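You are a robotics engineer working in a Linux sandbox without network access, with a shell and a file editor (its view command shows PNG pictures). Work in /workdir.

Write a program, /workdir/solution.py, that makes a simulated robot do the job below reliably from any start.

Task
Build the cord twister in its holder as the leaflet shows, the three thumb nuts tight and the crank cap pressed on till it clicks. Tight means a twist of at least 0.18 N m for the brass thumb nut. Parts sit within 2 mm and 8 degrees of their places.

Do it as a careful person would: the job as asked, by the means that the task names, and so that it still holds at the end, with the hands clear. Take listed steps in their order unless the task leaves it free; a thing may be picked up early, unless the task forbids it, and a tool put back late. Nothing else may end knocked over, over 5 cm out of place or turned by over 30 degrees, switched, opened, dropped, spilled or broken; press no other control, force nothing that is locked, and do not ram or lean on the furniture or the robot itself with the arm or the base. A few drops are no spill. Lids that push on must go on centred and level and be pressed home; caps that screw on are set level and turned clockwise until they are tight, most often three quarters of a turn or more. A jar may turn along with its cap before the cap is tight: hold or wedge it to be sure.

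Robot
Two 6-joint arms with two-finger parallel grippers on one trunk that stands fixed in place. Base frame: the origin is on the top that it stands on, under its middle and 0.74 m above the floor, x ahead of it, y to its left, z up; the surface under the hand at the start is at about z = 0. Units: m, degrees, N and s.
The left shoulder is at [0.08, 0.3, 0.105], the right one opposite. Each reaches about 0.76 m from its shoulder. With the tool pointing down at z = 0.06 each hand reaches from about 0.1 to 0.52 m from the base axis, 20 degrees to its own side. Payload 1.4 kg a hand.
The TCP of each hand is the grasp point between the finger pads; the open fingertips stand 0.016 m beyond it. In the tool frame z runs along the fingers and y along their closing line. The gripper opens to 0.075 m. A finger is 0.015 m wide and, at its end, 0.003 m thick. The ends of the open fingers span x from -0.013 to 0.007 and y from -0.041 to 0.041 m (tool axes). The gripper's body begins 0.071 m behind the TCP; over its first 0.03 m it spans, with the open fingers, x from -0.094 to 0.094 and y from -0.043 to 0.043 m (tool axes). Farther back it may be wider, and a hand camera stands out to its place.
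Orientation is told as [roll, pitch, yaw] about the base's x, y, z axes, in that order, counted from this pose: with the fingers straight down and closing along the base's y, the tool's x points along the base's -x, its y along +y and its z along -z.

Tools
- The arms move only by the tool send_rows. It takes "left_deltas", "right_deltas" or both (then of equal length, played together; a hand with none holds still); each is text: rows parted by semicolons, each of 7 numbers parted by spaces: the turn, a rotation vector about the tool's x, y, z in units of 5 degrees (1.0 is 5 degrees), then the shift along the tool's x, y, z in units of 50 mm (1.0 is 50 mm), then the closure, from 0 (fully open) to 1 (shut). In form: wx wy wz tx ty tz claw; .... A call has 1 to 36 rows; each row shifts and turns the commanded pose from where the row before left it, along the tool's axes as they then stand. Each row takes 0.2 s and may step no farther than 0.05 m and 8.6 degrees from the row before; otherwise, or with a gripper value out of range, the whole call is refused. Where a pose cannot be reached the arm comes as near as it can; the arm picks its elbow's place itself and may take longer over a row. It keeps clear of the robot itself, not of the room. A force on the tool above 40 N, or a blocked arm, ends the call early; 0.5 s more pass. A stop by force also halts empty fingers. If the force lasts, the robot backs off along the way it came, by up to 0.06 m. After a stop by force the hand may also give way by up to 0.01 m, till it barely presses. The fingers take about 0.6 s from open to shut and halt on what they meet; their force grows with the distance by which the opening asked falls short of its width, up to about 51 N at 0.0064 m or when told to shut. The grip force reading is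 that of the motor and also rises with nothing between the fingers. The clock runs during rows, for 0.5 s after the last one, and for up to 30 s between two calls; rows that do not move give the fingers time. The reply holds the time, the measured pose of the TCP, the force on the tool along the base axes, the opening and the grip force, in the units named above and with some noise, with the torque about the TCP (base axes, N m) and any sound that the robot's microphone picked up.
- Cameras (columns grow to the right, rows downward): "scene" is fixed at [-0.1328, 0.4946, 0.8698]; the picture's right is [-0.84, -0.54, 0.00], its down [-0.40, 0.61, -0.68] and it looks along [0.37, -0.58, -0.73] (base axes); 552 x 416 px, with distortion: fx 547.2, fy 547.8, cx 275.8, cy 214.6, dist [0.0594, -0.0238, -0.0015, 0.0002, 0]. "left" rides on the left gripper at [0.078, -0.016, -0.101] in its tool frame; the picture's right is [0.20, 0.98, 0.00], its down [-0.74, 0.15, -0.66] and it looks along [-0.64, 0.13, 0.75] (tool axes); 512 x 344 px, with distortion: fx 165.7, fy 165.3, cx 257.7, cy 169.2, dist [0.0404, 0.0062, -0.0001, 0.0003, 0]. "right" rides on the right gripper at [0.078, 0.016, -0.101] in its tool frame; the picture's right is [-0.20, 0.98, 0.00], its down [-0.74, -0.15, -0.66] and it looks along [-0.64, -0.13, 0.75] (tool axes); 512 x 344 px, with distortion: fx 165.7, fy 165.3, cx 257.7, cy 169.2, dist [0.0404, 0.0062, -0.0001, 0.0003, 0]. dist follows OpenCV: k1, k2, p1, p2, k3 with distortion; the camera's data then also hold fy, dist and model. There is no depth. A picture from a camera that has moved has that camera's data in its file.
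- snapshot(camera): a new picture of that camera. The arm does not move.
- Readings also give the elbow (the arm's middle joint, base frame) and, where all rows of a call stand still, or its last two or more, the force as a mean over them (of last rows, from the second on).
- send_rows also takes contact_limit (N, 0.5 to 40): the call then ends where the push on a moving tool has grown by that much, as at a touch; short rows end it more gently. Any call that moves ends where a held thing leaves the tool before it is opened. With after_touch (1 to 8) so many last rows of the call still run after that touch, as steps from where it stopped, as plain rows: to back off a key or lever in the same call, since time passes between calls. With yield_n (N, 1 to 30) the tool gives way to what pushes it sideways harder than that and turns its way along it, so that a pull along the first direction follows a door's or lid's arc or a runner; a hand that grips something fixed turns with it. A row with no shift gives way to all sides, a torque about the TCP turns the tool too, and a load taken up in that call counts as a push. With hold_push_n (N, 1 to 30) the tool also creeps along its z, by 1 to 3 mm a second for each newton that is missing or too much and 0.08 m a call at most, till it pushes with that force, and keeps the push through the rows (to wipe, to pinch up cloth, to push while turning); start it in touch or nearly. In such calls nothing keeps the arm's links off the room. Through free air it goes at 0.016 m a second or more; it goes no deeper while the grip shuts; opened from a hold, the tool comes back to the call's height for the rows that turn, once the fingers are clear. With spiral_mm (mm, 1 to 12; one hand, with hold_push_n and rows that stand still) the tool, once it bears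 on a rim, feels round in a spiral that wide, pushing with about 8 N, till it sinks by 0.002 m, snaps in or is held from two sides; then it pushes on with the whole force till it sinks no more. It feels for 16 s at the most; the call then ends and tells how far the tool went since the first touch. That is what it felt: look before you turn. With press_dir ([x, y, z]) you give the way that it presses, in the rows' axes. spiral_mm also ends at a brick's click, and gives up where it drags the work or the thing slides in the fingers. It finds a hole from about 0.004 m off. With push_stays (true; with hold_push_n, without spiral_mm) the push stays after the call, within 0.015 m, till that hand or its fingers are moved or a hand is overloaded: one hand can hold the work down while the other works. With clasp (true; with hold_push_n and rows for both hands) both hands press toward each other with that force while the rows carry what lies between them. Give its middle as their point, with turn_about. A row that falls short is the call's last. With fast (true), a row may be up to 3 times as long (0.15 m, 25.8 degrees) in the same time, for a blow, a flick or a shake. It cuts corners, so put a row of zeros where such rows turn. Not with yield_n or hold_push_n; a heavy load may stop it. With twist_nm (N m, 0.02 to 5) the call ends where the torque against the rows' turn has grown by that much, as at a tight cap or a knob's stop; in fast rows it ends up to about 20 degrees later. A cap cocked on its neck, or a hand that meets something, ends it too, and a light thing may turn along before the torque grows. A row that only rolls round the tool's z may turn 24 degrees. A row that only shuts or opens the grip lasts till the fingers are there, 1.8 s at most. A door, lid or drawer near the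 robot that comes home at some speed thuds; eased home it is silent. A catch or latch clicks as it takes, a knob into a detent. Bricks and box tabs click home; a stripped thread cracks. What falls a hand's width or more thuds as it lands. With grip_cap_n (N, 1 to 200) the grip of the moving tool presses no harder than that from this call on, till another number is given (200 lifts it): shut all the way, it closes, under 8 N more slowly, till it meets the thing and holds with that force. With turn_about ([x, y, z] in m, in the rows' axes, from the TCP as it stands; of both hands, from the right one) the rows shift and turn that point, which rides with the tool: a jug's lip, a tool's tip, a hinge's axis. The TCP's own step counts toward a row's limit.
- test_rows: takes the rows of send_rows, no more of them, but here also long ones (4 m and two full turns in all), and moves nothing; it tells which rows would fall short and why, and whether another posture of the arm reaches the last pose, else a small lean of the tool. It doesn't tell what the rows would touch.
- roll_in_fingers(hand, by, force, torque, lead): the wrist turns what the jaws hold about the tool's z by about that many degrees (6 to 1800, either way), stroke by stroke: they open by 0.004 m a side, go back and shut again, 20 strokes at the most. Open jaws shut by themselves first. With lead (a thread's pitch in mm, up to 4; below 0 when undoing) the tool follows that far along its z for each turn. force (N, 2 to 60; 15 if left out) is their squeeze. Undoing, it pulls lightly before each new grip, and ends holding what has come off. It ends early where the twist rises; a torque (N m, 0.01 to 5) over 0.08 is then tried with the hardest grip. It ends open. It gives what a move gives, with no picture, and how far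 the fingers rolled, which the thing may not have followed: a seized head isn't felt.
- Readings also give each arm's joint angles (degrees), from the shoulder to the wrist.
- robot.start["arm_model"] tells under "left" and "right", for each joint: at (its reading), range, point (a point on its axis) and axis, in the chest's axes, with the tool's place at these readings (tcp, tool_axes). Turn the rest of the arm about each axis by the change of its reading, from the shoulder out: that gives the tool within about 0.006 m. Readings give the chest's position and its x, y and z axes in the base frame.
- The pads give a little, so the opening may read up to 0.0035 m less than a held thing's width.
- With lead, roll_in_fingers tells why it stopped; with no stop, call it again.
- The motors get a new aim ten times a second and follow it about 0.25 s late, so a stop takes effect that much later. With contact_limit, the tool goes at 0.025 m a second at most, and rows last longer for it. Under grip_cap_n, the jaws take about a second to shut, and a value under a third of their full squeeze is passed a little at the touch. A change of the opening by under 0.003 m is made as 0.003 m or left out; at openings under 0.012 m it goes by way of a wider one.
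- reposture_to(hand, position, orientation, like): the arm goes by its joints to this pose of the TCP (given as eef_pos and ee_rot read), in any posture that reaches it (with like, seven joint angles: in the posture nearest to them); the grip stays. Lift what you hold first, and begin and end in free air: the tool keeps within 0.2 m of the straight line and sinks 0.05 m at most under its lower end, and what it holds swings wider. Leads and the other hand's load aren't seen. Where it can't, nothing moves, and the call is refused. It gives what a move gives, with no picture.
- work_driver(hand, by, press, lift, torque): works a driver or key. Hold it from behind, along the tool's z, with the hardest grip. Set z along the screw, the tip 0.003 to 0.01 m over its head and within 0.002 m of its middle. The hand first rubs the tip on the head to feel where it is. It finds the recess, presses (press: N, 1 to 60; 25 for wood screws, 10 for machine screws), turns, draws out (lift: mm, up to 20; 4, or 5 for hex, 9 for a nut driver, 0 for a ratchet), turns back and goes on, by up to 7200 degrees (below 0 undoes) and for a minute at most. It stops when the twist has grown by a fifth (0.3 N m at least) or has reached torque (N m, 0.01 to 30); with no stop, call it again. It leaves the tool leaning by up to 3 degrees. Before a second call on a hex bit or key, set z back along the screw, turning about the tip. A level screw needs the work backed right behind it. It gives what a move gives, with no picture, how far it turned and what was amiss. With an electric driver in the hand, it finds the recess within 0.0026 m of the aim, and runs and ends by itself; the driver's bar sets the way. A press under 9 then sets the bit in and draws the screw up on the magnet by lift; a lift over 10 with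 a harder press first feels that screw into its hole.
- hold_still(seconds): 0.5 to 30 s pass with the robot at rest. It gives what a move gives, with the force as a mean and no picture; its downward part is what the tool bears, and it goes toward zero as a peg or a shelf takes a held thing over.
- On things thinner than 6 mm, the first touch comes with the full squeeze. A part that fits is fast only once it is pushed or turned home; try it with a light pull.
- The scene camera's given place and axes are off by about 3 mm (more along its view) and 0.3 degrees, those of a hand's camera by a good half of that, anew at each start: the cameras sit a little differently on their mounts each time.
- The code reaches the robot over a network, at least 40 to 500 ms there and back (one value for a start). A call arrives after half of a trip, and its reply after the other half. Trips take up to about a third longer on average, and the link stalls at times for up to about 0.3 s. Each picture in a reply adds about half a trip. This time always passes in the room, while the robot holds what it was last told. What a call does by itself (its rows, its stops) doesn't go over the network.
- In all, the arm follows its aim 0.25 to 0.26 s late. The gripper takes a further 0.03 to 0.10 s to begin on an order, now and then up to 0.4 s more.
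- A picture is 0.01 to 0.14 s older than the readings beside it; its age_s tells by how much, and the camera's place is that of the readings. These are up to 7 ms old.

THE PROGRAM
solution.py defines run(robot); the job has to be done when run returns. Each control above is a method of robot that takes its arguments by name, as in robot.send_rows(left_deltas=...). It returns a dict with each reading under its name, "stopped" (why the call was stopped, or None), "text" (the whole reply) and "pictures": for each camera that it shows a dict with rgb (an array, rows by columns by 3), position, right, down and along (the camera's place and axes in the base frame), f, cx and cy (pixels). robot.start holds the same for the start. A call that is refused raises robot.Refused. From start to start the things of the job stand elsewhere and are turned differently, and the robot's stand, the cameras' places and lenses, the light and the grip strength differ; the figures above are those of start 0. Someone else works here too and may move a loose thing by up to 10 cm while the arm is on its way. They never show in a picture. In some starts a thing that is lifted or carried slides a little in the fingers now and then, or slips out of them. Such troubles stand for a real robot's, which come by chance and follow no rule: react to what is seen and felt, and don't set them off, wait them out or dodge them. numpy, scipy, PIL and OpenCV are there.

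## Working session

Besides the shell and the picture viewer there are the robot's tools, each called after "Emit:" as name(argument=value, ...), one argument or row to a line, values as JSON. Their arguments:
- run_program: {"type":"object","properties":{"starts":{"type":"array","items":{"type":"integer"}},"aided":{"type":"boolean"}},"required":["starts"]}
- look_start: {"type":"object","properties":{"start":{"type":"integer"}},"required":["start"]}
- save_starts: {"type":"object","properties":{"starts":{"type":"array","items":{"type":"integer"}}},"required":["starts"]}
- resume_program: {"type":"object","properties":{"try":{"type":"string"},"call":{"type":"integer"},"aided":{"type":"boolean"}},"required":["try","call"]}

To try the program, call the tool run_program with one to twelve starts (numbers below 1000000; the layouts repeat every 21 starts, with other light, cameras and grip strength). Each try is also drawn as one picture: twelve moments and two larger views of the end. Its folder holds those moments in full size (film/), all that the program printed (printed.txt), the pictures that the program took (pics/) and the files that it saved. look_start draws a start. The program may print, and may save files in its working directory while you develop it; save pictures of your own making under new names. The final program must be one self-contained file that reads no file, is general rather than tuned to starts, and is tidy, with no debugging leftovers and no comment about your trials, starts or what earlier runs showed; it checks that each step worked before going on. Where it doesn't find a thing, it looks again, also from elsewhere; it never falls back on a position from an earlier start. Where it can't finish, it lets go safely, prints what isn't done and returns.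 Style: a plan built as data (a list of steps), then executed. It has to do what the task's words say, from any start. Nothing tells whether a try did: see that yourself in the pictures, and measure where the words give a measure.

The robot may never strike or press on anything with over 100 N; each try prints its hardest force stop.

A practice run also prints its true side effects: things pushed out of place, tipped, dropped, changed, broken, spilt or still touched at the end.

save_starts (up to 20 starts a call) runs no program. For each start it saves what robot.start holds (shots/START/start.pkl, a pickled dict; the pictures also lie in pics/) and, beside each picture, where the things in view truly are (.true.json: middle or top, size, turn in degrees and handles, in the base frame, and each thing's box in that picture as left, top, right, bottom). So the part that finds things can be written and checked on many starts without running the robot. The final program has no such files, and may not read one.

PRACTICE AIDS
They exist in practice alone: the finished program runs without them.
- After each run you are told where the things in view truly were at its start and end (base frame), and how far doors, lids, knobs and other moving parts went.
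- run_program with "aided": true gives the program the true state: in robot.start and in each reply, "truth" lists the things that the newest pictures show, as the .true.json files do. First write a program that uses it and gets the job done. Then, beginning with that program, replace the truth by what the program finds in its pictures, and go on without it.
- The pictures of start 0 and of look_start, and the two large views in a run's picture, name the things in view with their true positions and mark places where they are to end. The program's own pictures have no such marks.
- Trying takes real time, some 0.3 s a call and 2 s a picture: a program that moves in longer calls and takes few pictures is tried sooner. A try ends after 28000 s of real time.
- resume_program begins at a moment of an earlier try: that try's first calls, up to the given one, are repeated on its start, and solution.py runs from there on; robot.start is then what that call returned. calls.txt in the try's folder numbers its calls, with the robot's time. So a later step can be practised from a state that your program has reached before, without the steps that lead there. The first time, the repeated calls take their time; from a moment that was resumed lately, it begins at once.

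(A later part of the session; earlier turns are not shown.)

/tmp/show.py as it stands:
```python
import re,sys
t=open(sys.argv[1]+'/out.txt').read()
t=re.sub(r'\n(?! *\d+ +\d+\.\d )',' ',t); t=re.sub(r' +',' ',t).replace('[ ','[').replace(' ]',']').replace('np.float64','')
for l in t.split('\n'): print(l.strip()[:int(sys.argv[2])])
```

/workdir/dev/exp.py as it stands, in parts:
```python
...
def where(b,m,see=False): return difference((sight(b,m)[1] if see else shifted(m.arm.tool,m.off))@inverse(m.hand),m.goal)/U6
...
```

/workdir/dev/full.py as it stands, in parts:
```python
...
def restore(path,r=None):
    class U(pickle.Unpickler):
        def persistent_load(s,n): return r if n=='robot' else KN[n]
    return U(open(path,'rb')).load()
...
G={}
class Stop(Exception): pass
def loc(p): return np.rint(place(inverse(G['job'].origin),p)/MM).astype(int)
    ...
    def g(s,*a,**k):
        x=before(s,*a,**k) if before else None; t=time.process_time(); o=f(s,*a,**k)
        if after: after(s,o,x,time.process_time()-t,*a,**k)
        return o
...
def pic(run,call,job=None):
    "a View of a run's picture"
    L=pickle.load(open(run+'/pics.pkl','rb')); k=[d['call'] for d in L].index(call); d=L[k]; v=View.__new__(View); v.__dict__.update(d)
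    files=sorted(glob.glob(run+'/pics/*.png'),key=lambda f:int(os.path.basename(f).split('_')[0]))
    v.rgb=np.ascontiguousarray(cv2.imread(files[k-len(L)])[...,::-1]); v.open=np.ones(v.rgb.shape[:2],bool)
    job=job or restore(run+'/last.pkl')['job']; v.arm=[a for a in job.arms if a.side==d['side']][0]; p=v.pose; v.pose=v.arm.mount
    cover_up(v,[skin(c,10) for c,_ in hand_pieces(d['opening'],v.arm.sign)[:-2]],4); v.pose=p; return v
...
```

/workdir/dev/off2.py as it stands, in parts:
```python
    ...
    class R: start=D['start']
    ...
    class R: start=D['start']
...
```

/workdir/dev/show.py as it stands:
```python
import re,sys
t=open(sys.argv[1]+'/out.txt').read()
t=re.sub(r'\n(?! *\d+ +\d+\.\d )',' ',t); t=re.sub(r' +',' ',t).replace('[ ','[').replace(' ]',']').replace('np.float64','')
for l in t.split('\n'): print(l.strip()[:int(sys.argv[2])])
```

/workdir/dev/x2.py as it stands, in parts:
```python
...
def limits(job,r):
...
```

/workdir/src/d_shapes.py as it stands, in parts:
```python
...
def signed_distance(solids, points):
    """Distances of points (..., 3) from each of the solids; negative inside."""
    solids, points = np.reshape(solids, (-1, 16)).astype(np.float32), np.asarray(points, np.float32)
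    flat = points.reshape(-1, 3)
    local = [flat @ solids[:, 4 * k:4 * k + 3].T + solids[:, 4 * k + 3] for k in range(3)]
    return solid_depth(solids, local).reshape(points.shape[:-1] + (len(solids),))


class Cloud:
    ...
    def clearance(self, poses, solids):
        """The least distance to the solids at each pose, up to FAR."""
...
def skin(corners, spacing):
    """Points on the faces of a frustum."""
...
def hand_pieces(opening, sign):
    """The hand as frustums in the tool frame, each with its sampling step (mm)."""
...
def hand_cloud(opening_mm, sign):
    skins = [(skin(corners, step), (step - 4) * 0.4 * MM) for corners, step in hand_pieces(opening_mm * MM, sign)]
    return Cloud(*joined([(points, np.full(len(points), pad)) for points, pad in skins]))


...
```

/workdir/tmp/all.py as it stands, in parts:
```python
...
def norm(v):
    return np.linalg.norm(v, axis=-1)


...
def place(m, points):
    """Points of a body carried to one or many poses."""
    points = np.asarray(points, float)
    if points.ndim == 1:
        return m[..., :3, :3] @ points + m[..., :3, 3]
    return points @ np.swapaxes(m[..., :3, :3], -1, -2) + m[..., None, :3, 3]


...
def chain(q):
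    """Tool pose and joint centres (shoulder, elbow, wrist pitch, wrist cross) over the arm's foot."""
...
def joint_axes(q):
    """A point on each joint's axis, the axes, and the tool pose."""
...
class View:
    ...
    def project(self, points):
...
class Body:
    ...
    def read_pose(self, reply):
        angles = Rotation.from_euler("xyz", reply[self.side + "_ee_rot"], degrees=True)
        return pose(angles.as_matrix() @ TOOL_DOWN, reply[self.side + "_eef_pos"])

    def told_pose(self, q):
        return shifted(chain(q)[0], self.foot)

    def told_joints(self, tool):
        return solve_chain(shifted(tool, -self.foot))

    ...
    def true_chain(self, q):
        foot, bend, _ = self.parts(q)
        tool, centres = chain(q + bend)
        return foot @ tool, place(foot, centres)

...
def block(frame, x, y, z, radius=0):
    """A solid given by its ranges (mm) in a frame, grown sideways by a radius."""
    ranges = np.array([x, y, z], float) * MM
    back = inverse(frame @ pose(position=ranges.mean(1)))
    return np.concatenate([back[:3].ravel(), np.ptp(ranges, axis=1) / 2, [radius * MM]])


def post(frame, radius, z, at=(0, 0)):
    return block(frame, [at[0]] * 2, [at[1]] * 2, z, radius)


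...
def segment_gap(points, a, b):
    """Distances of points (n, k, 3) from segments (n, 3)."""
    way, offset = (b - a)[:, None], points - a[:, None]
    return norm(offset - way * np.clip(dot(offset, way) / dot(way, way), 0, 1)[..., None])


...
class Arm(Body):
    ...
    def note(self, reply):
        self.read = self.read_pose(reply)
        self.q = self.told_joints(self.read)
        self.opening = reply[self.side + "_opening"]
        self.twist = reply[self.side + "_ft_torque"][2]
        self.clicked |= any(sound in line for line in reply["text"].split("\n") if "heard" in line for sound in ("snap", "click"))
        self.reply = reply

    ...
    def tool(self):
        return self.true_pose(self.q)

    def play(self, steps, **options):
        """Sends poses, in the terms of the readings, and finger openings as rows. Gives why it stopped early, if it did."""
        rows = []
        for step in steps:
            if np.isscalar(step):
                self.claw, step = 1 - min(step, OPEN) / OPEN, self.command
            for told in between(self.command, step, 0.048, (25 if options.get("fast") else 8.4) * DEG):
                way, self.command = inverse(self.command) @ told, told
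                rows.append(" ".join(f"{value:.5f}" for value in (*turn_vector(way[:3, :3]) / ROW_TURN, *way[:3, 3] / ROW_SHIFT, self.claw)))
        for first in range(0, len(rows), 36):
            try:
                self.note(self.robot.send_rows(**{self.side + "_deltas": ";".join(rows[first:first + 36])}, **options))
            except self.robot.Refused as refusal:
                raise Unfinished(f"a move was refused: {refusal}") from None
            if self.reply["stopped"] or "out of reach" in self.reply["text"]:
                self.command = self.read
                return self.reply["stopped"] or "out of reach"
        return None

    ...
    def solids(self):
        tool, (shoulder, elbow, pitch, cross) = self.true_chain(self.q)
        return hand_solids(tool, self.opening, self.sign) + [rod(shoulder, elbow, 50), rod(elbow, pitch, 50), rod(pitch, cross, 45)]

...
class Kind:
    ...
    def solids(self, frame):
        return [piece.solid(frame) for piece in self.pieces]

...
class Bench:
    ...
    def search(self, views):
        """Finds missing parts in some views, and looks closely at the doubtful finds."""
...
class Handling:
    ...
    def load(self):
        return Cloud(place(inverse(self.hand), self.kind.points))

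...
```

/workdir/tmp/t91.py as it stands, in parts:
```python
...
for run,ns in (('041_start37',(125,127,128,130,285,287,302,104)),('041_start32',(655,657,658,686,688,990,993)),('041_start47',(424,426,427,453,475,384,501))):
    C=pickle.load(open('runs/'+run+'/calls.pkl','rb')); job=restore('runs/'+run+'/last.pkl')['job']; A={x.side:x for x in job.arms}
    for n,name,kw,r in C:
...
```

```bash
cd /workdir; cat > tmp/t100.py <<'E'
import sys;sys.path.insert(0,'/workdir/dev')
from full import *
run='runs/043_start58'; job=restore(run+'/last.pkl')['job']; G['job']=job
L=pickle.load(open(run+'/pics.pkl','rb')); print([d['call'] for d in L if d['call']>98])
ims=[]
for c in (102,104,106,108,144,146):
    v=pic(run,c,job); p=v.project(place(job.origin,(-.02,0,.05))[None])[0].astype(int)
    x0,y0=np.clip(p[0]-128,0,256),np.clip(p[1]-100,0,144)
    ims.append(cv2.resize(v.rgb[y0:y0+200,x0:x0+256],(640,500),interpolation=cv2.INTER_CUBIC))
cv2.imwrite('tmp/a.png',np.vstack([np.hstack(ims[:3]),np.hstack(ims[3:])])[...,::-1])
E
python tmp/t100.py
```

```text
[102, 104, 106, 108, 110, 112, 115, 124, 130, 133, 144, 146, 148, 150, 152, 154, 157, 165, 176, 178, 180, 182, 184, 186, 189, 198, 209, 211, 213, 215, 217, 219, 222]
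```

View /workdir/tmp/a.png

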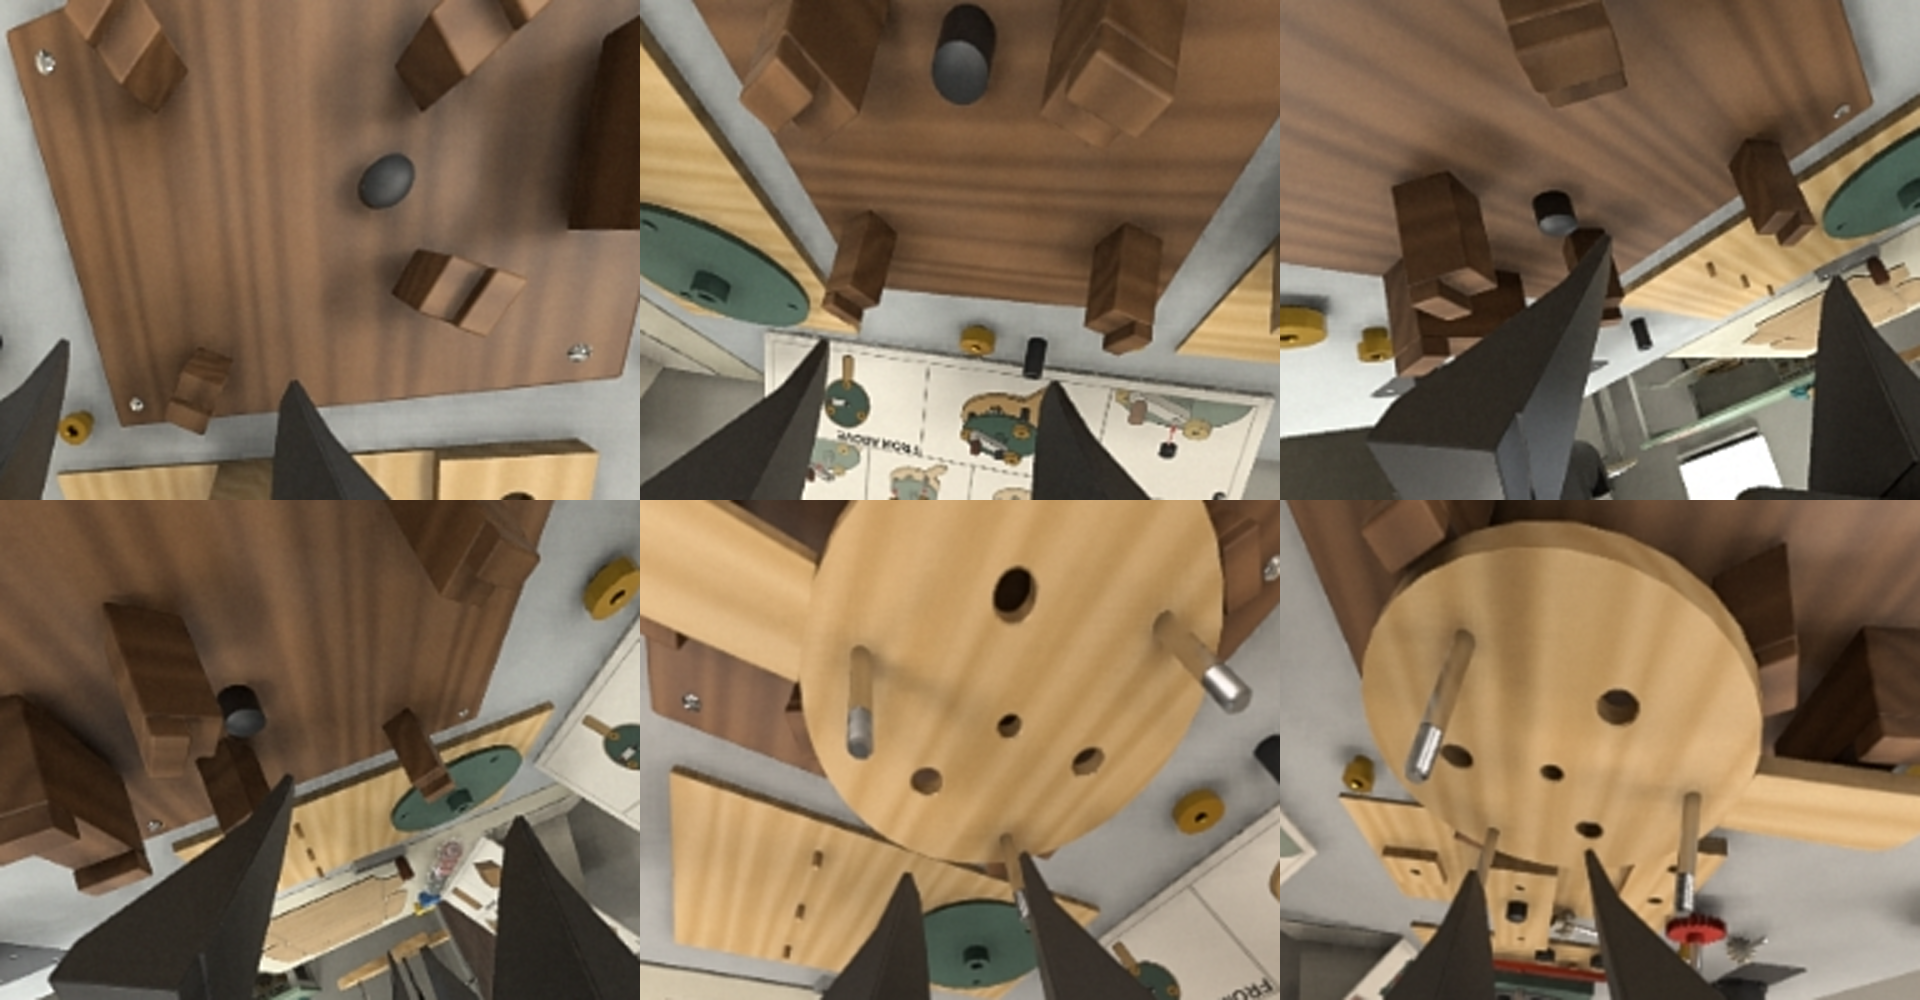

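```bash
cd /workdir; cat > tmp/t101.py <<'E'
import sys;sys.path.insert(0,'/workdir/dev')
from full import *
run='runs/043_start61'; job=restore(run+'/last.pkl')['job']; G['job']=job
C=pickle.load(open(run+'/calls.pkl','rb')); R,L=job.arms
for n,name,kw,r in C:
    if name=='send_rows' and n in(127,128,146,149,150,151,152,154,160):
        for a in job.arms: a.read=a.read_pose(r); a.q=a.told_joints(a.read); a.opening=r[a.side+'_opening']
        S=L.solids(); tool,cen=R.true_chain(R.q); h=hand_cloud(30,R.sign)
        links=np.concatenate([np.linspace(cen[k],cen[k+1],7) for k in(0,1,2)])
        print(n,loc(tool[:3,3]),loc(L.tool[:3,3]),'hand',np.array([h.clearance(tool[None],[s])[0] for s in S])/MM,'links',(signed_distance(np.array(S),links).min(1).reshape(3,7).min(1)-.045)/MM,r['text'].split('\n')[0][:0])
print(np.degrees(R.q),np.degrees(L.q))
D=pickle.load(open('runs/043_start57/limits.pkl','rb'))
import collections
for k in range(4):
    X=[(t[k],txt) for g,q,t,txt in D if g==k]; X.sort(key=lambda x:x[0])
    code=lambda s:'B' if "robot's body" in s else 'S' if 'itself' in s else 'O' if 'other arm' in s else '?' if 'short' in s else '.'
    print(k,len(X),' '.join('%d%s'%(v,code(s)) for v,s in X))
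print(collections.Counter(__import__('re').sub(r'[-\d.]+','#',d[3])[:150] for d in D).most_common(6))
E
python tmp/t101.py; grep -n "def hand_pieces" -A32 src/d_shapes.py
```

```text
127 [ 52 135 200] [-33 324  98] hand [30. 30. 30. 30. 30. 30. 30. 30. 30. 30. 30. 30. 30. 30. 30. 30. 30. 30. 30.] links [247.3 101.8  77. ] 
128 [ -6 106 107] [-33 324  98] hand [30. 30. 30. 30. 30. 30. 30. 30. 30. 30. 30. 30. 30. 30. 30. 30. 30. 30. 30.] links [268.9  70.4  57.9] 
146 [ 15 163  83] [-33 325  98] hand [30.  30.  30.  30.  30.  30.  30.  30.  30.  30.  30.  26.5 12.1 26.1 30.  30.  30.  30.  23.8] links [205.9 128.7 124. ] 
149 [ 16 166  63] [-33 325  98] hand [30.  30.  30.  30.  30.  30.  30.  30.  30.  30.  27.1 16.4 10.3 26.4 30.  30.  30.  30.  30. ] links [202.3 124.8 122. ] 
150 [ 14 165  64] [-33 325  98] hand [30.  30.  30.  30.  30.  30.  30.  30.  30.  30.  28.8 17.4 10.8 26.5 30.  30.  30.  30.  30. ] links [205.2 125.7 122.2] 
151 [ 14 165  64] [-33 325  98] hand [30.  30.  30.  30.  30.  30.  30.  30.  30.  30.  28.8 17.4 10.8 26.5 30.  30.  30.  30.  30. ] links [205.7 125.7 122.1] 
152 [ 14 165  80] [-33 325  99] hand [30.  30.  30.  30.  30.  30.  30.  30.  30.  30.  30.  23.2  9.8 23.9 30.  30.  30.  30.  23.7] links [205.2 126.6 121.7] 
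154 [ 14 165  82] [-33 325  99] hand [30.  30.  30.  30.  30.  30.  30.  30.  30.  30.  30.  24.6 10.5 24.5 30.  30.  30.  30.  23.2] links [205.4 127.4 122.4] 
160 [ 14 165  82] [-33 324  99] hand [30.  30.  30.  30.  30.  30.  30.  30.  30.  30.  30.  24.7 10.5 24.5 30.  30.  30.  30.  23.1] links [205.7 127.4 122.4] 
[ 37.1  39.8  61.7  79.2   8.3 -73.3] [-42.2   0.  114.9  60.9  42.5  76.2]
0 100 -24B -21B -19B -19B -11. -11. -10. -10. -10. -6. -6B -6. -5. -3. -2. -1. -1. 0. 0. 1. 1. 1B 2. 2. 3B 5. 5. 6. 6. 6. 7. 7. 7. 7. 8. 8. 8. 8B 9. 9. 9. 9. 9. 9. 9. 9. 9. 10. 10. 10. 10B 10. 10. 10. 11. 11. 11. 11. 12. 12B 12. 12. 12. 13B 13. 13. 13. 14. 14. 14. 15. 15. 15. 15. 16. 16B 16. 16. 17. 17. 17. 17. 17. 17. 17. 17. 17. 18. 18B 18. 18. 18. 18. 19. 19. 19. 19. 19. 19. 19.
1 100 -20. -20. -20. -20. -19. -19. -18. -18. -18. -18. -18. -18. -17. -17. -17. -17B -16. -16. -16. -16. -15. -15. -14. -14. -13. -12. -11. -11. -11. -11. -10. -9B -9. -9. -9. -8. -8. -8. -7. -7. -6B -6. -6. -6. -6. -6. -5. -5. -5. -5. -4. -4. -4. -4. -4. -3. -3B -3. -3. -3. -2. -2. -1. -1. 0. 0. 0. 0. 0. 0. 0. 0. 1. 1. 2. 2. 2. 2. 3. 3. 3. 4. 4. 5. 5. 5. 6. 6. 6. 7. 8. 8. 8. 9. 9. 9. 10. 10. 11. 11.
2 100 -3B -3B -1B -1B 0. 1. 1B 1. 2. 2B 2B 3B 3. 4. 4B 4. 4B 5. 5. 5B 6. 6B 6. 7. 7B 7. 7. 7. 7B 7. 8. 8B 8B 8B 8. 8. 8. 8. 8. 8B 8. 9B 9B 9B 9B 10. 10B 10. 10. 10. 10B 10B 11. 11. 11B 11. 11. 11. 11B 11B 12. 12. 12. 12B 12. 12. 12B 12. 12B 12B 12B 12B 13. 13. 13B 13. 13B 13B 13. 13. 13B 14. 14B 14. 14B 14. 14. 14B 14. 14. 14. 14. 14. 14. 14. 14. 14. 14. 14. 14.
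3 100 -44O -44. -44. -44B -44B -43. -42O -42O -42O -41B -38. -37. -35. -33O -33O -33B -33. -33O -32B -31. -29. -28. -28B -28O -27. -27. -27. -27. -26. -23. -23B -22. -22. -22. -20. -20. -19. -19. -18. -18B -18. -17. -16. -16B -15. -14. -11. -10. -9B -9. -9. -8. -8. -7. -7. -6. -6B -5B -5. -5. -3. -2. -1. -1. 0. 0. 0. 0. 1. 2. 2. 3. 3. 3. 5. 5. 7. 7. 8. 8. 8. 8. 9B 9. 9. 10. 11. 12. 13. 13. 13. 14. 15. 15. 15. 16. 17. 17. 18. 18.
[('every row is in reach', 321), ("right hand would fall short: row # (row #: the arm would meet the robot's body; short by # m and # degrees; no clear posture reaches the last pose fro", 58), ('right hand would fall short: row # (row #: the arm would meet the other arm; short by # m and # degrees; no clear posture reaches the last pose from h', 8), ("right hand would fall short: row #, # (row #: the arm would meet the robot's body; short by # m and # degrees; no clear posture reaches the last pose ", 7), ("right hand would fall short: row # (row #: the arm would meet the robot's body; short by # m and # degrees; another posture of the arm reaches the las", 3), ("right hand would fall short: row #, #, # (row #: the arm would meet the robot's body; short by # m and # degrees; no clear posture reaches the last po", 2)]
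87:def hand_pieces(opening, sign):
88-    """The hand as frustums in the tool frame, each with its sampling step (mm)."""
89-    half, pieces = opening / 2 / MM, []
90-    for side in (1, -1):
91-        levels = [(z, (back, front), (side * half, side * (half + thick))) for z, back, front, thick in FINGER]
92-        pieces += [(frustum(a, b), step) for a, b, step in zip(levels, levels[1:], (4, 4, 6, 8, 12, 14))]
93-    for x, y, z in (((-98, 12), (-46, 46), (-92, -60)), ((-76, -12), (-32, 32), (-205, -92)),
94-                    ((58, 96), (16 * sign - 20, 16 * sign + 20), (-124, -84)), ((-12, 70), (-12, 20), (-135, -100))):
95-        pieces.append((frustum((z[0], x, y), (z[1], x, y)), 16))
96-    return pieces
97-
98-
99-@functools.lru_cache(maxsize=None)
100-def hand_cloud(opening_mm, sign):
101-    skins = [(skin(corners, step), (step - 4) * 0.4 * MM) for corners, step in hand_pieces(opening_mm * MM, sign)]
102-    return Cloud(*joined([(points, np.full(len(points), pad)) for points, pad in skins]))
103-
104-
105-def cover_up(view, outlines, margin):
106-    """Marks the pixels behind convex point sets as showing nothing of the table."""
107-    mask = np.zeros(view.open.shape, np.uint8)
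108-    for points in outlines:
109-        ahead = points[view.local(points)[:, 2] > 0.012]
110-        if len(ahead) > 2:
111-            cv2.fillConvexPoly(mask, cv2.convexHull(np.rint(view.project(ahead)).astype(np.int32)), 1)
112-    view.open &= cv2.dilate(mask, np.ones((2 * margin + 1,) * 2, np.uint8)) == 0
113-
114-
115-def first_hits(solids, eye, points):
116-    """Where the sight lines to points first enter each solid: 0 at the eye, 1 at the point, else infinite."""
117-    solids = np.reshape(solids, (-1, 16))
118-    frames, radius = solids[:, :12].reshape(-1, 3, 4), solids[:, 15]
119-    start = frames[:, :, :3] @ eye + frames[:, :, 3]
```

```bash
cd /workdir; sed -n 1,60p src/d_shapes.py; cat > tmp/t102.py <<'E'
import sys;sys.path.insert(0,'/workdir/dev')
from full import *
job=restore('runs/043_start57/last.pkl')['job']; a=job.arms[0]
D=pickle.load(open('runs/043_start57/limits.pkl','rb'))
D=[d for d in D if d[0] in(0,2) or 'body' in d[3]]
q=np.array([d[1] for d in D]); y=np.array(['body' in d[3] for d in D]); g=np.array([d[0] for d in D])
pts,axes,told=joint_axes(q); print(pts[0]/MM,a.foot/MM)
P=hand_pieces(.03,a.sign); tool=a.told_pose(q); foot=a.foot*(1,1,0)
import re
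row=np.array([int((re.findall(r'row (\d)',d[3]) or [0])[0]) for d in D]); short=np.array([float((re.findall(r'short by ([\d.]+) m',d[3]) or [0])[0]) for d in D])
for i in np.argsort(g,kind='stable'):
    if g[i] not in(2,) and not y[i]: continue
    if g[i]==2 and i%2: continue
    o=[]
    for name,sel in(('fing',P[:12]),('body',P[12:13]),('mot',P[13:14]),('cam',P[14:])):
        p=place(tool[i],np.concatenate([skin(c,6) for c,_ in sel]))-foot; r=norm(p[:,:2]); k=r.argmin(); o.append('%s r%d z%d a%d'%(name,r[k]/MM,p[k,2]/MM,np.degrees(np.arctan2(p[k,1],p[k,0]))))
    print(g[i],'B' if y[i] else '.',row[i],int(short[i]*1e3),np.rint(D[i][2][:3]).astype(int),np.rint(np.degrees(q[i][:3])).astype(int),*o)
E
python tmp/t102.py
```

```text
# ---------------------------------------------------------------- keeping clear of things

WORLD = np.eye(4)


def block(frame, x, y, z, radius=0):
    """A solid given by its ranges (mm) in a frame, grown sideways by a radius."""
    ranges = np.array([x, y, z], float) * MM
    back = inverse(frame @ pose(position=ranges.mean(1)))
    return np.concatenate([back[:3].ravel(), np.ptp(ranges, axis=1) / 2, [radius * MM]])


def post(frame, radius, z, at=(0, 0)):
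    return block(frame, [at[0]] * 2, [at[1]] * 2, z, radius)


def rod(a, b, radius):
    return post(pose(shortest_turn(UP, b - a), a), radius, (-radius / 2, norm(b - a) / MM + radius / 2))


def solid_depth(solids, local):
    x, y, z = (np.abs(local[k]) - solids[..., 12 + k] for k in range(3))
    side = np.sqrt(np.maximum(x, 0) ** 2 + np.maximum(y, 0) ** 2) + np.minimum(np.maximum(x, y), 0) - solids[..., 15]
    return np.sqrt(np.maximum(side, 0) ** 2 + np.maximum(z, 0) ** 2) + np.minimum(np.maximum(side, z), 0)


def signed_distance(solids, points):
    """Distances of points (..., 3) from each of the solids; negative inside."""
    solids, points = np.reshape(solids, (-1, 16)).astype(np.float32), np.asarray(points, np.float32)
    flat = points.reshape(-1, 3)
    local = [flat @ solids[:, 4 * k:4 * k + 3].T + solids[:, 4 * k + 3] for k in range(3)]
    return solid_depth(solids, local).reshape(points.shape[:-1] + (len(solids),))


class Cloud:
    """Points on a moving body, each with the room that it wants around it."""

    FAR = 0.03

    def __init__(self, points, pads=0.0):
        rows = np.c_[points, np.broadcast_to(pads, len(points))]
        rows = np.resize(rows, (32 * -(-len(rows) // 32), 4))
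        rows = rows[spatial.cKDTree(rows[:, :3], leafsize=4).indices].reshape(32, -1, 4).astype(np.float32)
        self.points, self.pads = rows[..., :3], rows[..., 3]
        nearest = norm(self.points - self.points.mean(1, keepdims=True)).argmin(1)
        self.middles = self.points[np.arange(32), nearest]
        self.radii = (norm(self.points - self.middles[:, None]) + self.pads).max(1)

    def clearance(self, poses, solids):
        """The least distance to the solids at each pose, up to FAR."""
        poses, solids = np.reshape(poses, (-1, 4, 4)).astype(np.float32), np.reshape(solids, (-1, 16)).astype(np.float32)
        least = np.full(len(poses), self.FAR)
        for first in range(0, len(poses), 64):
            some = poses[first:first + 64]
            rough = signed_distance(solids, place(some, self.middles))
            bound = rough.min((1, 2), initial=self.FAR)
            which, group, solid = np.nonzero(rough - self.radii[:, None] < bound[:, None, None])
            frames = solids[solid, :12].reshape(-1, 3, 4) @ some[which]
[[   0.    -0.     0. ]
 [  16.   -12.   105. ]
 [ -27.4   20.6  363.4]
 [ 168.3 -126.2  301.8]
 [ 155.1 -116.3  229.7]
 [ 155.1 -116.3  229.7]] [  60. -300.    0.]
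0 B 4 11 [-21  30  18] [-32   5 132] fing r66 z66 a1 body r95 z117 a-37 mot r134 z128 a-35 cam r48 z197 a-22
0 B 4 22 [-25  30  17] [ 61  -1 136] fing r66 z51 a20 body r77 z112 a63 mot r117 z127 a62 cam r30 z181 a28
0 B 4 30 [17 30 16] [ 27  11 136] fing r64 z42 a72 body r79 z103 a30 mot r121 z108 a27 cam r94 z173 a75
0 B 4 41 [-7 21 10] [ 78  11 130] fing r76 z35 a83 body r112 z106 a91 mot r151 z115 a86 cam r65 z166 a61
0 B 4 10 [12 30 18] [-32  -7 140] fing r73 z89 a-28 body r72 z118 a-21 mot r100 z140 a-18 cam r130 z131 a-47
0 B 4 23 [ 4 30 11] [-15   4 140] fing r58 z33 a-57 body r65 z111 a-29 mot r104 z118 a-19 cam r75 z156 a-58
0 B 4 6 [13 30 18] [ 50  22 124] fing r87 z37 a57 body r134 z94 a39 mot r175 z99 a44 cam r102 z169 a64
0 B 4 6 [-19  30   9] [ 12  -7 137] fing r57 z49 a3 body r77 z123 a25 mot r114 z141 a19 cam r28 z177 a-38
0 B 4 24 [ 2 30 11] [-63 -15 143] fing r66 z20 a-52 body r63 z101 a-53 mot r96 z126 a-62 cam r102 z131 a-29
0 B 4 30 [19 30 19] [ 64   2 134] fing r66 z40 a60 body r87 z118 a68 mot r128 z131 a68 cam r75 z160 a17
0 B 4 11 [-20  30  17] [-25   8 133] fing r65 z40 a-11 body r104 z101 a-28 mot r142 z112 a-28 cam r52 z173 a-23
0 B 4 8 [11 30 15] [-62 -45 158] fing r77 z67 a-79 body r67 z86 a-83 mot r55 z202 a-81 cam r119 z150 a-43
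0 B 4 18 [ 8 30 17] [ 50 -30 146] fing r75 z113 a57 body r69 z103 a55 mot r87 z134 a54 cam r109 z140 a66
1 B 2 6 [52 -7 30] [110 -35 164] fing r175 z46 a105 body r157 z57 a108 mot r97 z166 a113 cam r160 z146 a92
1 B 4 10 [102 -10  30] [ 71  18 107] fing r269 z74 a75 body r266 z77 a73 mot r293 z110 a72 cam r189 z145 a79
1 B 3 60 [176  -4  30] [87 29 85] fing r313 z107 a87 body r308 z116 a87 mot r329 z146 a86 cam r350 z147 a87
1 B 4 22 [119 -17  30] [80 25 94] fing r310 z32 a85 body r309 z97 a81 mot r335 z129 a81 cam r226 z128 a83
2 B 4 5 [14 30 11] [-103  -10  132] fing r58 z82 a-73 body r66 z158 a-99 mot r105 z174 a-103 cam r88 z209 a-57
2 . 0 0 [20 30  6] [ 98 -11 144] fing r85 z102 a74 body r80 z109 a75 mot r108 z121 a80 cam r72 z66 a142
2 . 0 0 [ 9 30 11] [-60 -49 147] fing r71 z128 a-61 body r61 z149 a-62 mot r48 z262 a-65 cam r91 z197 a-39
2 . 0 0 [12 26 13] [ 68  17 124] fing r111 z20 a75 body r147 z92 a81 mot r185 z103 a75 cam r91 z152 a66
2 B 2 9 [15 30 14] [119   8 139] fing r64 z46 a78 body r76 z109 a99 mot r107 z121 a107 cam r111 z151 a73
2 . 0 0 [10 30 12] [-21 -19 137] fing r69 z51 a-21 body r65 z132 a-31 mot r94 z159 a-21 cam r87 z146 a-66
2 B 4 42 [ 8 30  3] [-58 -11 139] fing r50 z45 a-62 body r65 z124 a-47 mot r93 z146 a-52 cam r115 z141 a-49
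2 . 0 0 [12 30  8] [ 37 -37 139] fing r64 z157 a50 body r59 z151 a48 mot r73 z179 a47 cam r90 z177 a28
2 . 0 0 [17 30 12] [  8 -26 138] fing r67 z154 a-16 body r62 z170 a-12 mot r89 z174 a-10 cam r64 z153 a51
2 . 0 0 [12 30  8] [ 22  -7 141] fing r71 z16 a16 body r85 z94 a5 mot r120 z115 a12 cam r61 z131 a78
2 B 4 23 [16 30 10] [-47  -4 135] fing r57 z63 a-80 body r73 z141 a-65 mot r104 z156 a-56 cam r107 z171 a-94
2 . 0 0 [13 30 11] [ -5 -27 140] fing r69 z141 a-33 body r64 z133 a-37 mot r85 z159 a-17 cam r84 z203 a-60
2 . 0 0 [17 30 11] [ 38 -37 144] fing r81 z120 a39 body r72 z140 a34 mot r80 z255 a22 cam r51 z184 a97
2 . 0 0 [52 30 15] [-101   17  129] fing r102 z27 a-68 body r115 z100 a-86 mot r152 z105 a-95 cam r157 z150 a-68
2 B 4 46 [14 30 12] [-99 -12 139] fing r67 z37 a-83 body r72 z122 a-100 mot r99 z146 a-103 cam r125 z138 a-87
2 B 4 5 [13 30 11] [-57   6 139] fing r58 z29 a-18 body r74 z108 a-35 mot r109 z116 a-50 cam r123 z130 a-29
2 . 0 0 [15 30  7] [ -6 -39 145] fing r79 z120 a-20 body r67 z139 a-17 mot r72 z252 a6 cam r49 z171 a-60
2 . 0 0 [15 30  9] [-54 -57 146] fing r74 z131 a-39 body r59 z147 a-34 mot r23 z258 a-24 cam r71 z200 a-25
2 B 4 30 [31 30 12] [-66   6 131] fing r81 z39 a-80 body r107 z116 a-80 mot r146 z128 a-74 cam r90 z148 a-26
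2 . 0 0 [15 30 11] [  7 -35 146] fing r75 z120 a36 body r64 z138 a29 mot r81 z214 a-3 cam r59 z199 a71
2 . 0 0 [12 30 13] [ 29  -5 139] fing r74 z34 a-9 body r80 z115 a2 mot r114 z131 a13 cam r65 z119 a79
2 . 0 0 [11 30 14] [ 25 -30 138] fing r72 z138 a22 body r66 z128 a19 mot r85 z166 a18 cam r105 z164 a26
2 B 4 4 [10 30  8] [-28 -28 135] fing r58 z146 a-30 body r52 z155 a-33 mot r83 z183 a-33 cam r73 z189 a16
2 . 0 0 [14 30 15] [-71 -11 134] fing r62 z73 a-41 body r67 z152 a-56 mot r102 z169 a-67 cam r109 z184 a-37
2 . 0 0 [18 30 12] [-76 -49 147] fing r73 z134 a-37 body r60 z153 a-36 mot r38 z259 a-81 cam r74 z206 a-39
2 . 0 0 [10 30  8] [ 44 -18 138] fing r64 z139 a12 body r58 z147 a13 mot r88 z165 a33 cam r71 z197 a-10
2 . 0 0 [17 30 15] [102 -28 139] fing r73 z146 a79 body r67 z137 a76 mot r91 z164 a92 cam r72 z209 a48
2 . 0 0 [ 9 30  1] [-127  -38  141] fing r57 z153 a-86 body r49 z174 a-86 mot r63 z265 a-126 cam r77 z221 a-89
2 . 0 0 [12 30  7] [ 28 -23 144] fing r94 z102 a26 body r89 z92 a25 mot r117 z124 a25 cam r54 z168 a92
2 . 0 0 [11 30 12] [-57 -40 142] fing r69 z143 a-76 body r62 z165 a-75 mot r65 z279 a-70 cam r108 z185 a-44
2 . 0 0 [10 30 11] [-14 -28 138] fing r67 z129 a-11 body r63 z135 a-18 mot r93 z165 a-17 cam r35 z224 a30
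2 . 0 0 [11 30 10] [ 27 -14 135] fing r74 z137 a47 body r68 z146 a46 mot r102 z169 a39 cam r61 z147 a-10
2 . 0 0 [13 30  7] [ -5  -1 148] fing r62 z50 a-2 body r60 z63 a-2 mot r89 z85 a-4 cam r122 z111 a20
2 . 0 0 [ 9 30 15] [-89 -37 143] fing r73 z132 a-69 body r65 z157 a-70 mot r68 z261 a-82 cam r91 z164 a-82
2 . 0 0 [10 30 12] [-25 -42 142] fing r70 z137 a-25 body r60 z157 a-31 mot r63 z273 a-41 cam r45 z197 a41
2 B 4 7 [22 30 14] [ 13   3 141] fing r72 z24 a51 body r81 z93 a24 mot r111 z112 a24 cam r132 z109 a27
2 B 4 23 [16 30 -1] [ 87 -17 145] fing r81 z78 a73 body r74 z86 a74 mot r104 z113 a83 cam r76 z116 a40
2 . 0 0 [ 9 30  2] [-68 -44 141] fing r57 z154 a-60 body r50 z176 a-59 mot r55 z290 a-61 cam r84 z218 a-90
2 B 4 16 [22 30 11] [-49   9 133] fing r76 z26 a-64 body r107 z101 a-65 mot r145 z111 a-58 cam r82 z140 a-11
2 B 4 12 [14 30  4] [-29  -9 133] fing r51 z79 a0 body r69 z149 a-37 mot r108 z164 a-34 cam r58 z209 a34
2 B 4 33 [47 30 10] [-96  14 128] fing r82 z35 a-87 body r112 z109 a-97 mot r153 z117 a-98 cam r130 z147 a-54
2 . 0 0 [ 9 30 15] [ 13 -19 148] fing r74 z100 a42 body r67 z118 a32 mot r94 z113 a27 cam r65 z190 a63
2 . 0 0 [18 30 15] [-52 -27 134] fing r67 z145 a-64 body r62 z153 a-68 mot r86 z184 a-55 cam r89 z167 a-101
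2 . 0 0 [15 30 11] [  3   9 132] fing r58 z64 a35 body r82 z139 a13 mot r122 z141 a5 cam r124 z164 a39
2 B 4 16 [20 30 -2] [-42 -13 146] fing r83 z78 a-69 body r76 z86 a-69 mot r102 z108 a-53 cam r91 z121 a-94
2 B 4 10 [11 30  8] [-112  -26  139] fing r65 z133 a-130 body r60 z141 a-129 mot r81 z169 a-128 cam r121 z166 a-96
2 B 2 12 [23 30  9] [112 -10 152] fing r84 z69 a88 body r78 z56 a89 mot r95 z94 a88 cam r105 z162 a62
2 B 4 26 [16 30 -4] [ 29  -1 146] fing r74 z71 a57 body r69 z79 a54 mot r101 z93 a38 cam r101 z138 a76
2 . 0 0 [45 30 15] [ 49   2 134] fing r94 z18 a57 body r105 z94 a40 mot r136 z119 a47 cam r133 z96 a18
2 . 0 0 [11 30 14] [ 58 -31 142] fing r73 z129 a39 body r66 z150 a43 mot r90 z213 a59 cam r56 z190 a5
3 B 3 56 [179  28  30] [90 45 60] fing r400 z114 a86 body r393 z131 a87 mot r416 z180 a89 cam r402 z71 a98
3 B 4 71 [172  30  30] [77 63 35] fing r519 z67 a77 body r507 z84 a75 mot r488 z195 a72 cam r424 z100 a82
3 B 4 23 [210  30  30] [71 36 89] fing r431 z80 a82 body r416 z95 a80 mot r389 z181 a70 cam r406 z165 a86
3 B 3 140 [210  30  30] [85 37 78] fing r465 z92 a83 body r451 z110 a83 mot r413 z220 a83 cam r464 z157 a88
3 B 4 30 [213  30  30] [78 40 74] fing r479 z89 a78 body r463 z104 a77 mot r423 z211 a74 cam r400 z113 a88
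3 B 3 142 [205  30  30] [93 37 83] fing r444 z127 a79 body r429 z141 a80 mot r403 z209 a92 cam r462 z133 a93
3 B 4 9 [223  30  30] [ 81  26 102] fing r424 z75 a87 body r406 z88 a87 mot r355 z187 a82 cam r334 z54 a80
3 B 4 28 [183  30  30] [80 46 58] fing r449 z107 a81 body r437 z126 a81 mot r428 z240 a78 cam r406 z157 a93
3 B 3 95 [217  30  30] [80 28 93] fing r433 z98 a88 body r417 z114 a88 mot r370 z216 a83 cam r422 z169 a90
3 B 3 64 [195  30  30] [93 38 66] fing r432 z131 a88 body r420 z146 a90 mot r411 z249 a97 cam r427 z143 a101
3 B 4 24 [222  30  30] [91 36 98] fing r456 z74 a78 body r439 z91 a78 mot r386 z161 a89 cam r427 z142 a75
3 B 4 15 [177  30  30] [84 60 42] fing r474 z80 a77 body r464 z100 a77 mot r464 z208 a82 cam r449 z146 a67
3 B 3 85 [195  30  30] [94 44 64] fing r433 z91 a90 body r424 z107 a92 mot r426 z214 a98 cam r441 z110 a102
```

```bash
cd /workdir; export OMP_NUM_THREADS=1 OPENBLAS_NUM_THREADS=1; cat > tmp/t103.py <<'E'
import sys;sys.path.insert(0,'/workdir/dev')
from full import *
import re
from scipy import optimize
job=restore('runs/043_start57/last.pkl')['job']; a=job.arms[0]
D=pickle.load(open('runs/043_start57/limits.pkl','rb')); Q=[];Y=[];Gk=[]
for k,q,t,txt in D:
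    if 'other arm' in txt: continue
    mid=np.radians([(-10,55,0,60)[k],-15,112,70,0,0]); way=mid+(q-mid)*np.array([[.5,0,0,0,.5,.5],[1,0,0,0,1,1],[1,.5,.5,.5,1,1],[1]*6])
    r=int((re.findall(r'row (\d)',txt) or [0])[0]) if 'body' in txt else 0
    if r in(0,4): Q.append(way[3]);Y.append(r==4);Gk.append(k)
    elif k==3: Q.append(way[r-1]);Y.append(True);Gk.append(k)
Q=np.array(Q);Y=np.array(Y);Gk=np.array(Gk); tool=a.told_pose(Q); cen=np.array([chain(q)[1] for q in Q])+a.foot
m=(Gk==0)|(Gk==2)
for op in (30,75):
  pts=np.concatenate([skin(c,9) for c,_ in hand_pieces(op*MM,a.sign)]); P=(place(tool[m],pts)-a.foot).astype(np.float32); keep=(norm(P[...,:2])<.2).any(0); P=P[:,keep]
  own=(segment_gap(place(tool,a.hull),cen[:,0],cen[:,1]).min(1)-.042)[m]/MM
  def d(p): 
    S=np.array([block(WORLD,(p[0]-p[1],p[0]+p[1]),(-p[2],p[2]),(0,p[3]),p[4]),post(WORLD,p[5],(0,p[6]))]); return np.minimum(signed_distance(S,P).min((1,2))/MM,own+p[7])
  def f(p): x=d(p)*np.where(Y[m],1,-1); return np.logaddexp(0,x/2).sum()
  best=min((optimize.minimize(f,x0,method='Powell',options=dict(maxfev=700,xtol=.1,ftol=1e-3)) for x0 in([0,30,80,50,10,48,140,12],[0,5,50,60,50,40,140,12])),key=lambda o:o.fun)
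  x=d(best.x); print(op,best.fun,best.x,'B:',np.sort(x[Y[m]])[-12:],'ok:',np.sort(x[~Y[m]])[:12])
m=~m
links=np.stack([np.linspace(cen[m][:,k],cen[m][:,k+1],9,axis=1) for k in(0,1,2)],1); r=norm(links[...,:2]).min(-1)/MM
pts=np.concatenate([skin(c,9) for c,_ in hand_pieces(30*MM,a.sign)]); P=place(tool[m],pts); h=norm(P[...,:2]); hz=np.take_along_axis(P[...,2],h.argmin(1)[:,None],1)[:,0]/MM; h=h.min(1)/MM
for i in np.flatnonzero(Y[m]): print('B',Gk[m][i],r[i],'hand %.0f z%.0f'%(h[i],hz[i]))
print('ok links',np.sort(r[~Y[m]],0)[:8].T,'hand',np.sort(h[~Y[m]])[:12])
E
time python tmp/t103.py
```

```text
30 22.54121644836969 [ -1.5  10.4  68.9  55.   34.3  58.5 126.6  15.8] B: [-3.4 -2.9 -2.  -1.8 -1.  -0.2  0.2  0.4  3.2  3.6  4.7  7.2] ok: [-0.9 -0.2  0.2  1.3  1.7  2.1  2.1  2.3  2.4  2.4  2.7  2.7]
75 54.349994877095 [-10.2  22.8  93.7  48.5   8.6  45.4 119.3  16. ] B: [-0.8 -0.8 -0.3  0.3  1.1  3.3  3.5  3.8  4.6  5.5  9.  13.4] ok: [-10.9  -5.6  -4.5  -4.5  -3.1  -3.   -2.5  -2.4  -0.4   1.2   1.2   1.3]
B 1 [222.8 155.1 168.5] hand 49 z43
B 1 [188.3 110.5 139.9] hand 46 z115
B 3 [220.3  59.6  71.2] hand 2 z202
B 3 [129.8 127.8 260.7] hand 156 z115
B 3 [177.9 154.8 213.9] hand 128 z170
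B 3 [238.4  84.2  89. ] hand 49 z302
B 3 [153.9 123.3 199.5] hand 124 z117
B 3 [236.2  47.5  50.1] hand 10 z275
B 3 [184.6 106.9 132.7] hand 117 z59
B 3 [136.2 114.1 210.1] hand 111 z158
B 3 [260.3 110.4 110.4] hand 25 z249
B 3 [233.5  44.   48.5] hand 7 z191
B 3 [137.6  56.2 108. ] hand 98 z131
B 3 [101.8  92.7 227.7] hand 199 z204
B 3 [220.5  41.6  54.6] hand 8 z305
ok links [[105.4 109.  112.9 120.2 120.9 121.6 122.9 125.7]
 [ 64.6  68.5  74.3  75.2  75.5  76.   79.8  82.8]
 [ 83.7  92.2  95.   95.4  95.9 106.  114.2 114.8]] hand [34.2 34.4 34.5 34.6 35.1 35.3 35.8 36.  36.  36.1 36.2 36.4]
real	1m21.839s
user	1m1.592s
sys	0m20.197s
```

```bash
cd /workdir; for d in runs/039* runs/04*; do python dev/show.py $d 200 2>/dev/null | awk -v d=$d '/PLAN/{k=$4} /STEP s[24] /{k="paddle"} /measure/{print d, k, $0}'; done | python -c "
import sys,re,numpy as np
n=0
for l in sys.stdin:
    m=re.search(r'measure \[([^\]]*)\]',l); v=np.array(m.group(1).split(),float); n+=1
    if np.abs(v[:3]).max()>2.8 or np.abs(v[3:]).max()>4.5: print(re.sub(r'off \[[^\]]*\]','',l[5:]).strip()[:150])
print(n)"; grep -h "left the tool" runs/039*/out.txt runs/04*/out.txt | grep TROUBLE | cut -c1-110 | grep -v "tight"
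```

```text
039_start35 drive[76 400 764.3 measure [-2.1 -0.3 2.9 -0.1 0.2 -0.] sd [0.7 0.4 1.5]  T[-1. 0.4 -5.3] t1 0s
 666 1105.2 TROUBLE thumb nut 3 on its stud: the right arm was stopped: stopped in row 7 (right hand): the hel
1032 1933.8 TROUBLE crank: the right arm was stopped: stopped in row 6 (right hand): the held thing left the t
 229  572.0 TROUBLE paddle in its holder: the right arm was stopped in row 4 (right hand): the held thing leftTraceback (most recent call last):
  File "<string>", line 5, in <module>
    m=re.search(r'measure \[([^\]]*)\]',l); v=np.array(m.group(1).split(),float); n+=1
                                                       ^^^^^^^
AttributeError: 'NoneType' object has no attribute 'group'
```

```bash
cd /workdir; for d in runs/039* runs/04*; do python dev/show.py $d 200 2>/dev/null | awk -v d=$d '/PLAN/{k=$4} /STEP s[24] /{k="paddle"} /measure \[/{print d, k, $0}'; done | python -c "
import sys,re,numpy as np
n=0
for l in sys.stdin:
    m=re.search(r'measure \[([^\]]*)\]',l); v=np.array(m.group(1).split(),float); n+=1
    if np.abs(v[:3]).max()>2.8 or np.abs(v[3:]).max()>4.5: print(re.sub(r'off \[[^\]]*\]','',l[5:]).strip()[:150])
print(n)"; python - <<'E'
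import pickle
C=pickle.load(open('/workdir/runs/043_start58/calls.pkl','rb'))
for n,name,kw,r in C:
    if n in(228,229,230): print(n,r.get('right_opening'),r.get('right_finger_force'),r.get('right_eef_pos'),r['text'][:300].split('\n')[0])
E
grep -n "def fit_edges" -A36 src/i_see.py
```

```text
039_start35 drive[76 400 764.3 measure [-2.1 -0.3 2.9 -0.1 0.2 -0.] sd [0.7 0.4 1.5]  T[-1. 0.4 -5.3] t1 0s
041_start47 bush[147 357 1049.5 measure [-6.2 0.2 4.2 0. -20.4 0.] sd [1. 1.6 2.5]  T[0.6 -2.1 -6.9] t0 0s
043_start58 paddle 165 423.1 measure [3.4 -0.5 -2.1 0.6 1.9 1.2] sd [0.9 0.5 0.3]  0s
043_start60 pinion[-23 146 364.3 measure [-1.5 1.6 4.8 -0.2 -8.6 1.5] sd [0.2 0.4 2.]  T[-0.6 0.5 -1.] t91 0s
043_start60 paddle 155 379.2 measure [4.4 -0.6 -0.9 0.5 2.7 1.2] sd [0.7 0.5 0.3]  T[-0.7 1.2 1.9] t1 0s
043_start65 nut[-41 260 430.9 measure [-0.9 0.1 1.2 0.1 -5.9 0.] sd [0.3 0.3 1.1]  T[-0.7 0.1 -0.3] t3 0s
043_start65 cap[-20 357 635.6 measure [-1.5 0.1 0.8 0. -15.5 0.] sd [1.3 0.9 4.8]  T[-0.8 -0.3 -3.3] t1 0s
043_start65 cap[-162 429 752.5 measure [1.6 0.2 3.2 0. -12.7 0.] sd [1. 0.8 4.5]  T[3.8 -2.4 -3.6] t0 0s
043_start65 cap[-162 522 910.6 measure [-2.3 -0.2 -5.5 -0. -4.6 -0.] sd [0.7 0.7 4.6]  T[0.5 0.8 -2.4] t6 0s
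043_start66 spacer[-115 162 344.2 measure [-3.3 0.2 3.2 0.1 -30. -0.] sd [0.9 2.3 4.1]  T[1.7 4.5 -4.2] t0 0s
043_start66 spacer[-115 204 431.5 measure [-2.3 -0. -4.3 0. 1.1 0.] sd [0.6 0.4 5.1]  T[-4.5 -5.7 1.5] t28 0s
043_start73 spacer[-184 107 272.8 measure [-2. 0. 1.4 -0. -24.9 -0.] sd [0.8 2.3 4.5]  T[-0.7 4.3 -3.2] t1 0s
043_start73 spacer[-241 191 407.1 measure [-2.1 0.1 2.3 0. -28.6 0.] sd [2.1 1.1 4.2]  T[-2.9 -1.6 -5.2] t2 0s
157
228 0.0295 57.8 [0.259, -0.1413, 0.078] t: 569.5
229 0.0023 58.1 [0.2585, -0.1407, 0.0986] t: 572.0
230 0.0023 57.5 [0.2572, -0.1424, 0.1007] t: 573.2
77:def fit_edges(kind, frame, views, solids, tolerances, doubt=spread(8, 25)):
78-    """Moves a part until its edges lie on those in the views.
79-
80-    Gives its frame, the share of its edges that were found, and the covariance of its heart's pose. Blur makes
81-    outlines swell or shrink a little, and several views never quite agree, so both are fitted too.
82-    """
83-    start = heart = frame @ pose(position=kind.heart)
84-    hold = np.diag(np.r_[np.full(7, 0.6 if kind.lead.teeth else 0.3), np.full(3 * len(views), 0.6 * MM if len(views) > 1 else 1e-6)] ** -2)
85-    hold[:6, :6] = np.linalg.inv(doubt)
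86-    shifts = np.zeros((len(views), 3))
87-    for tolerance in tolerances:
88-        firm, push, found = hold.copy(), hold @ np.r_[difference(start, heart), 0, -shifts.ravel()], np.array([0, 1e-9])
89-        for k, view in enumerate(views):
90-            seen_at = shifted(heart, shifts[k]) @ pose(position=-kind.heart)
91-            rows, misses, points, share = part_equations(kind, seen_at, view, solids, tolerance)
92-            own = np.kron(np.eye(len(views))[k], rows[:, :3])
93-            rows = np.c_[rows[:, :3], np.cross(points - heart[:3, 3], rows[:, :3]), rows[:, 3], own]
94-            firm, push, found = firm + rows.T @ rows, push + rows.T @ misses, found + share
95-        step = np.linalg.solve(firm, push)
96-        heart, shifts = nudged(heart, step[:6]), shifts + step[7:].reshape(-1, 3)
97-    return heart @ pose(position=-kind.heart), found[0] / found[1], np.linalg.inv(firm)[:6, :6]
98-
99-
100-def register(view, paddle, parts, solids):
101-    """Corrects where a view was taken from by the edges of the paddle and of the parts on it."""
102-    told, hold = view.pose, np.linalg.inv(2 * view.arm.doubt(view.q))
103-    for tolerance in (2.5, 1.6, 1, 0.6, 0.5):
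104-        equations = [paddle_equations(view, paddle, view.blocks(solids), tolerance)]
105-        for part in parts:
106-            rows, misses, points, _ = part_equations(part.kind, part.frame, view, solids, tolerance)
107-            equations.append((np.c_[-rows[:, :3], np.cross(rows[:, :3], points - view.eye)], misses))
108-        rows, misses = joined(equations)
109-        view.pose = nudged(view.pose, np.linalg.solve(hold + rows.T @ rows, hold @ difference(told, view.pose) + rows.T @ misses))
110-
111-
112-def colour_patch(view, middle, radius, colour, solids):
113-    """Points across the line of sight, how far each is hidden, and how much it has a colour that the rim has not."""
```

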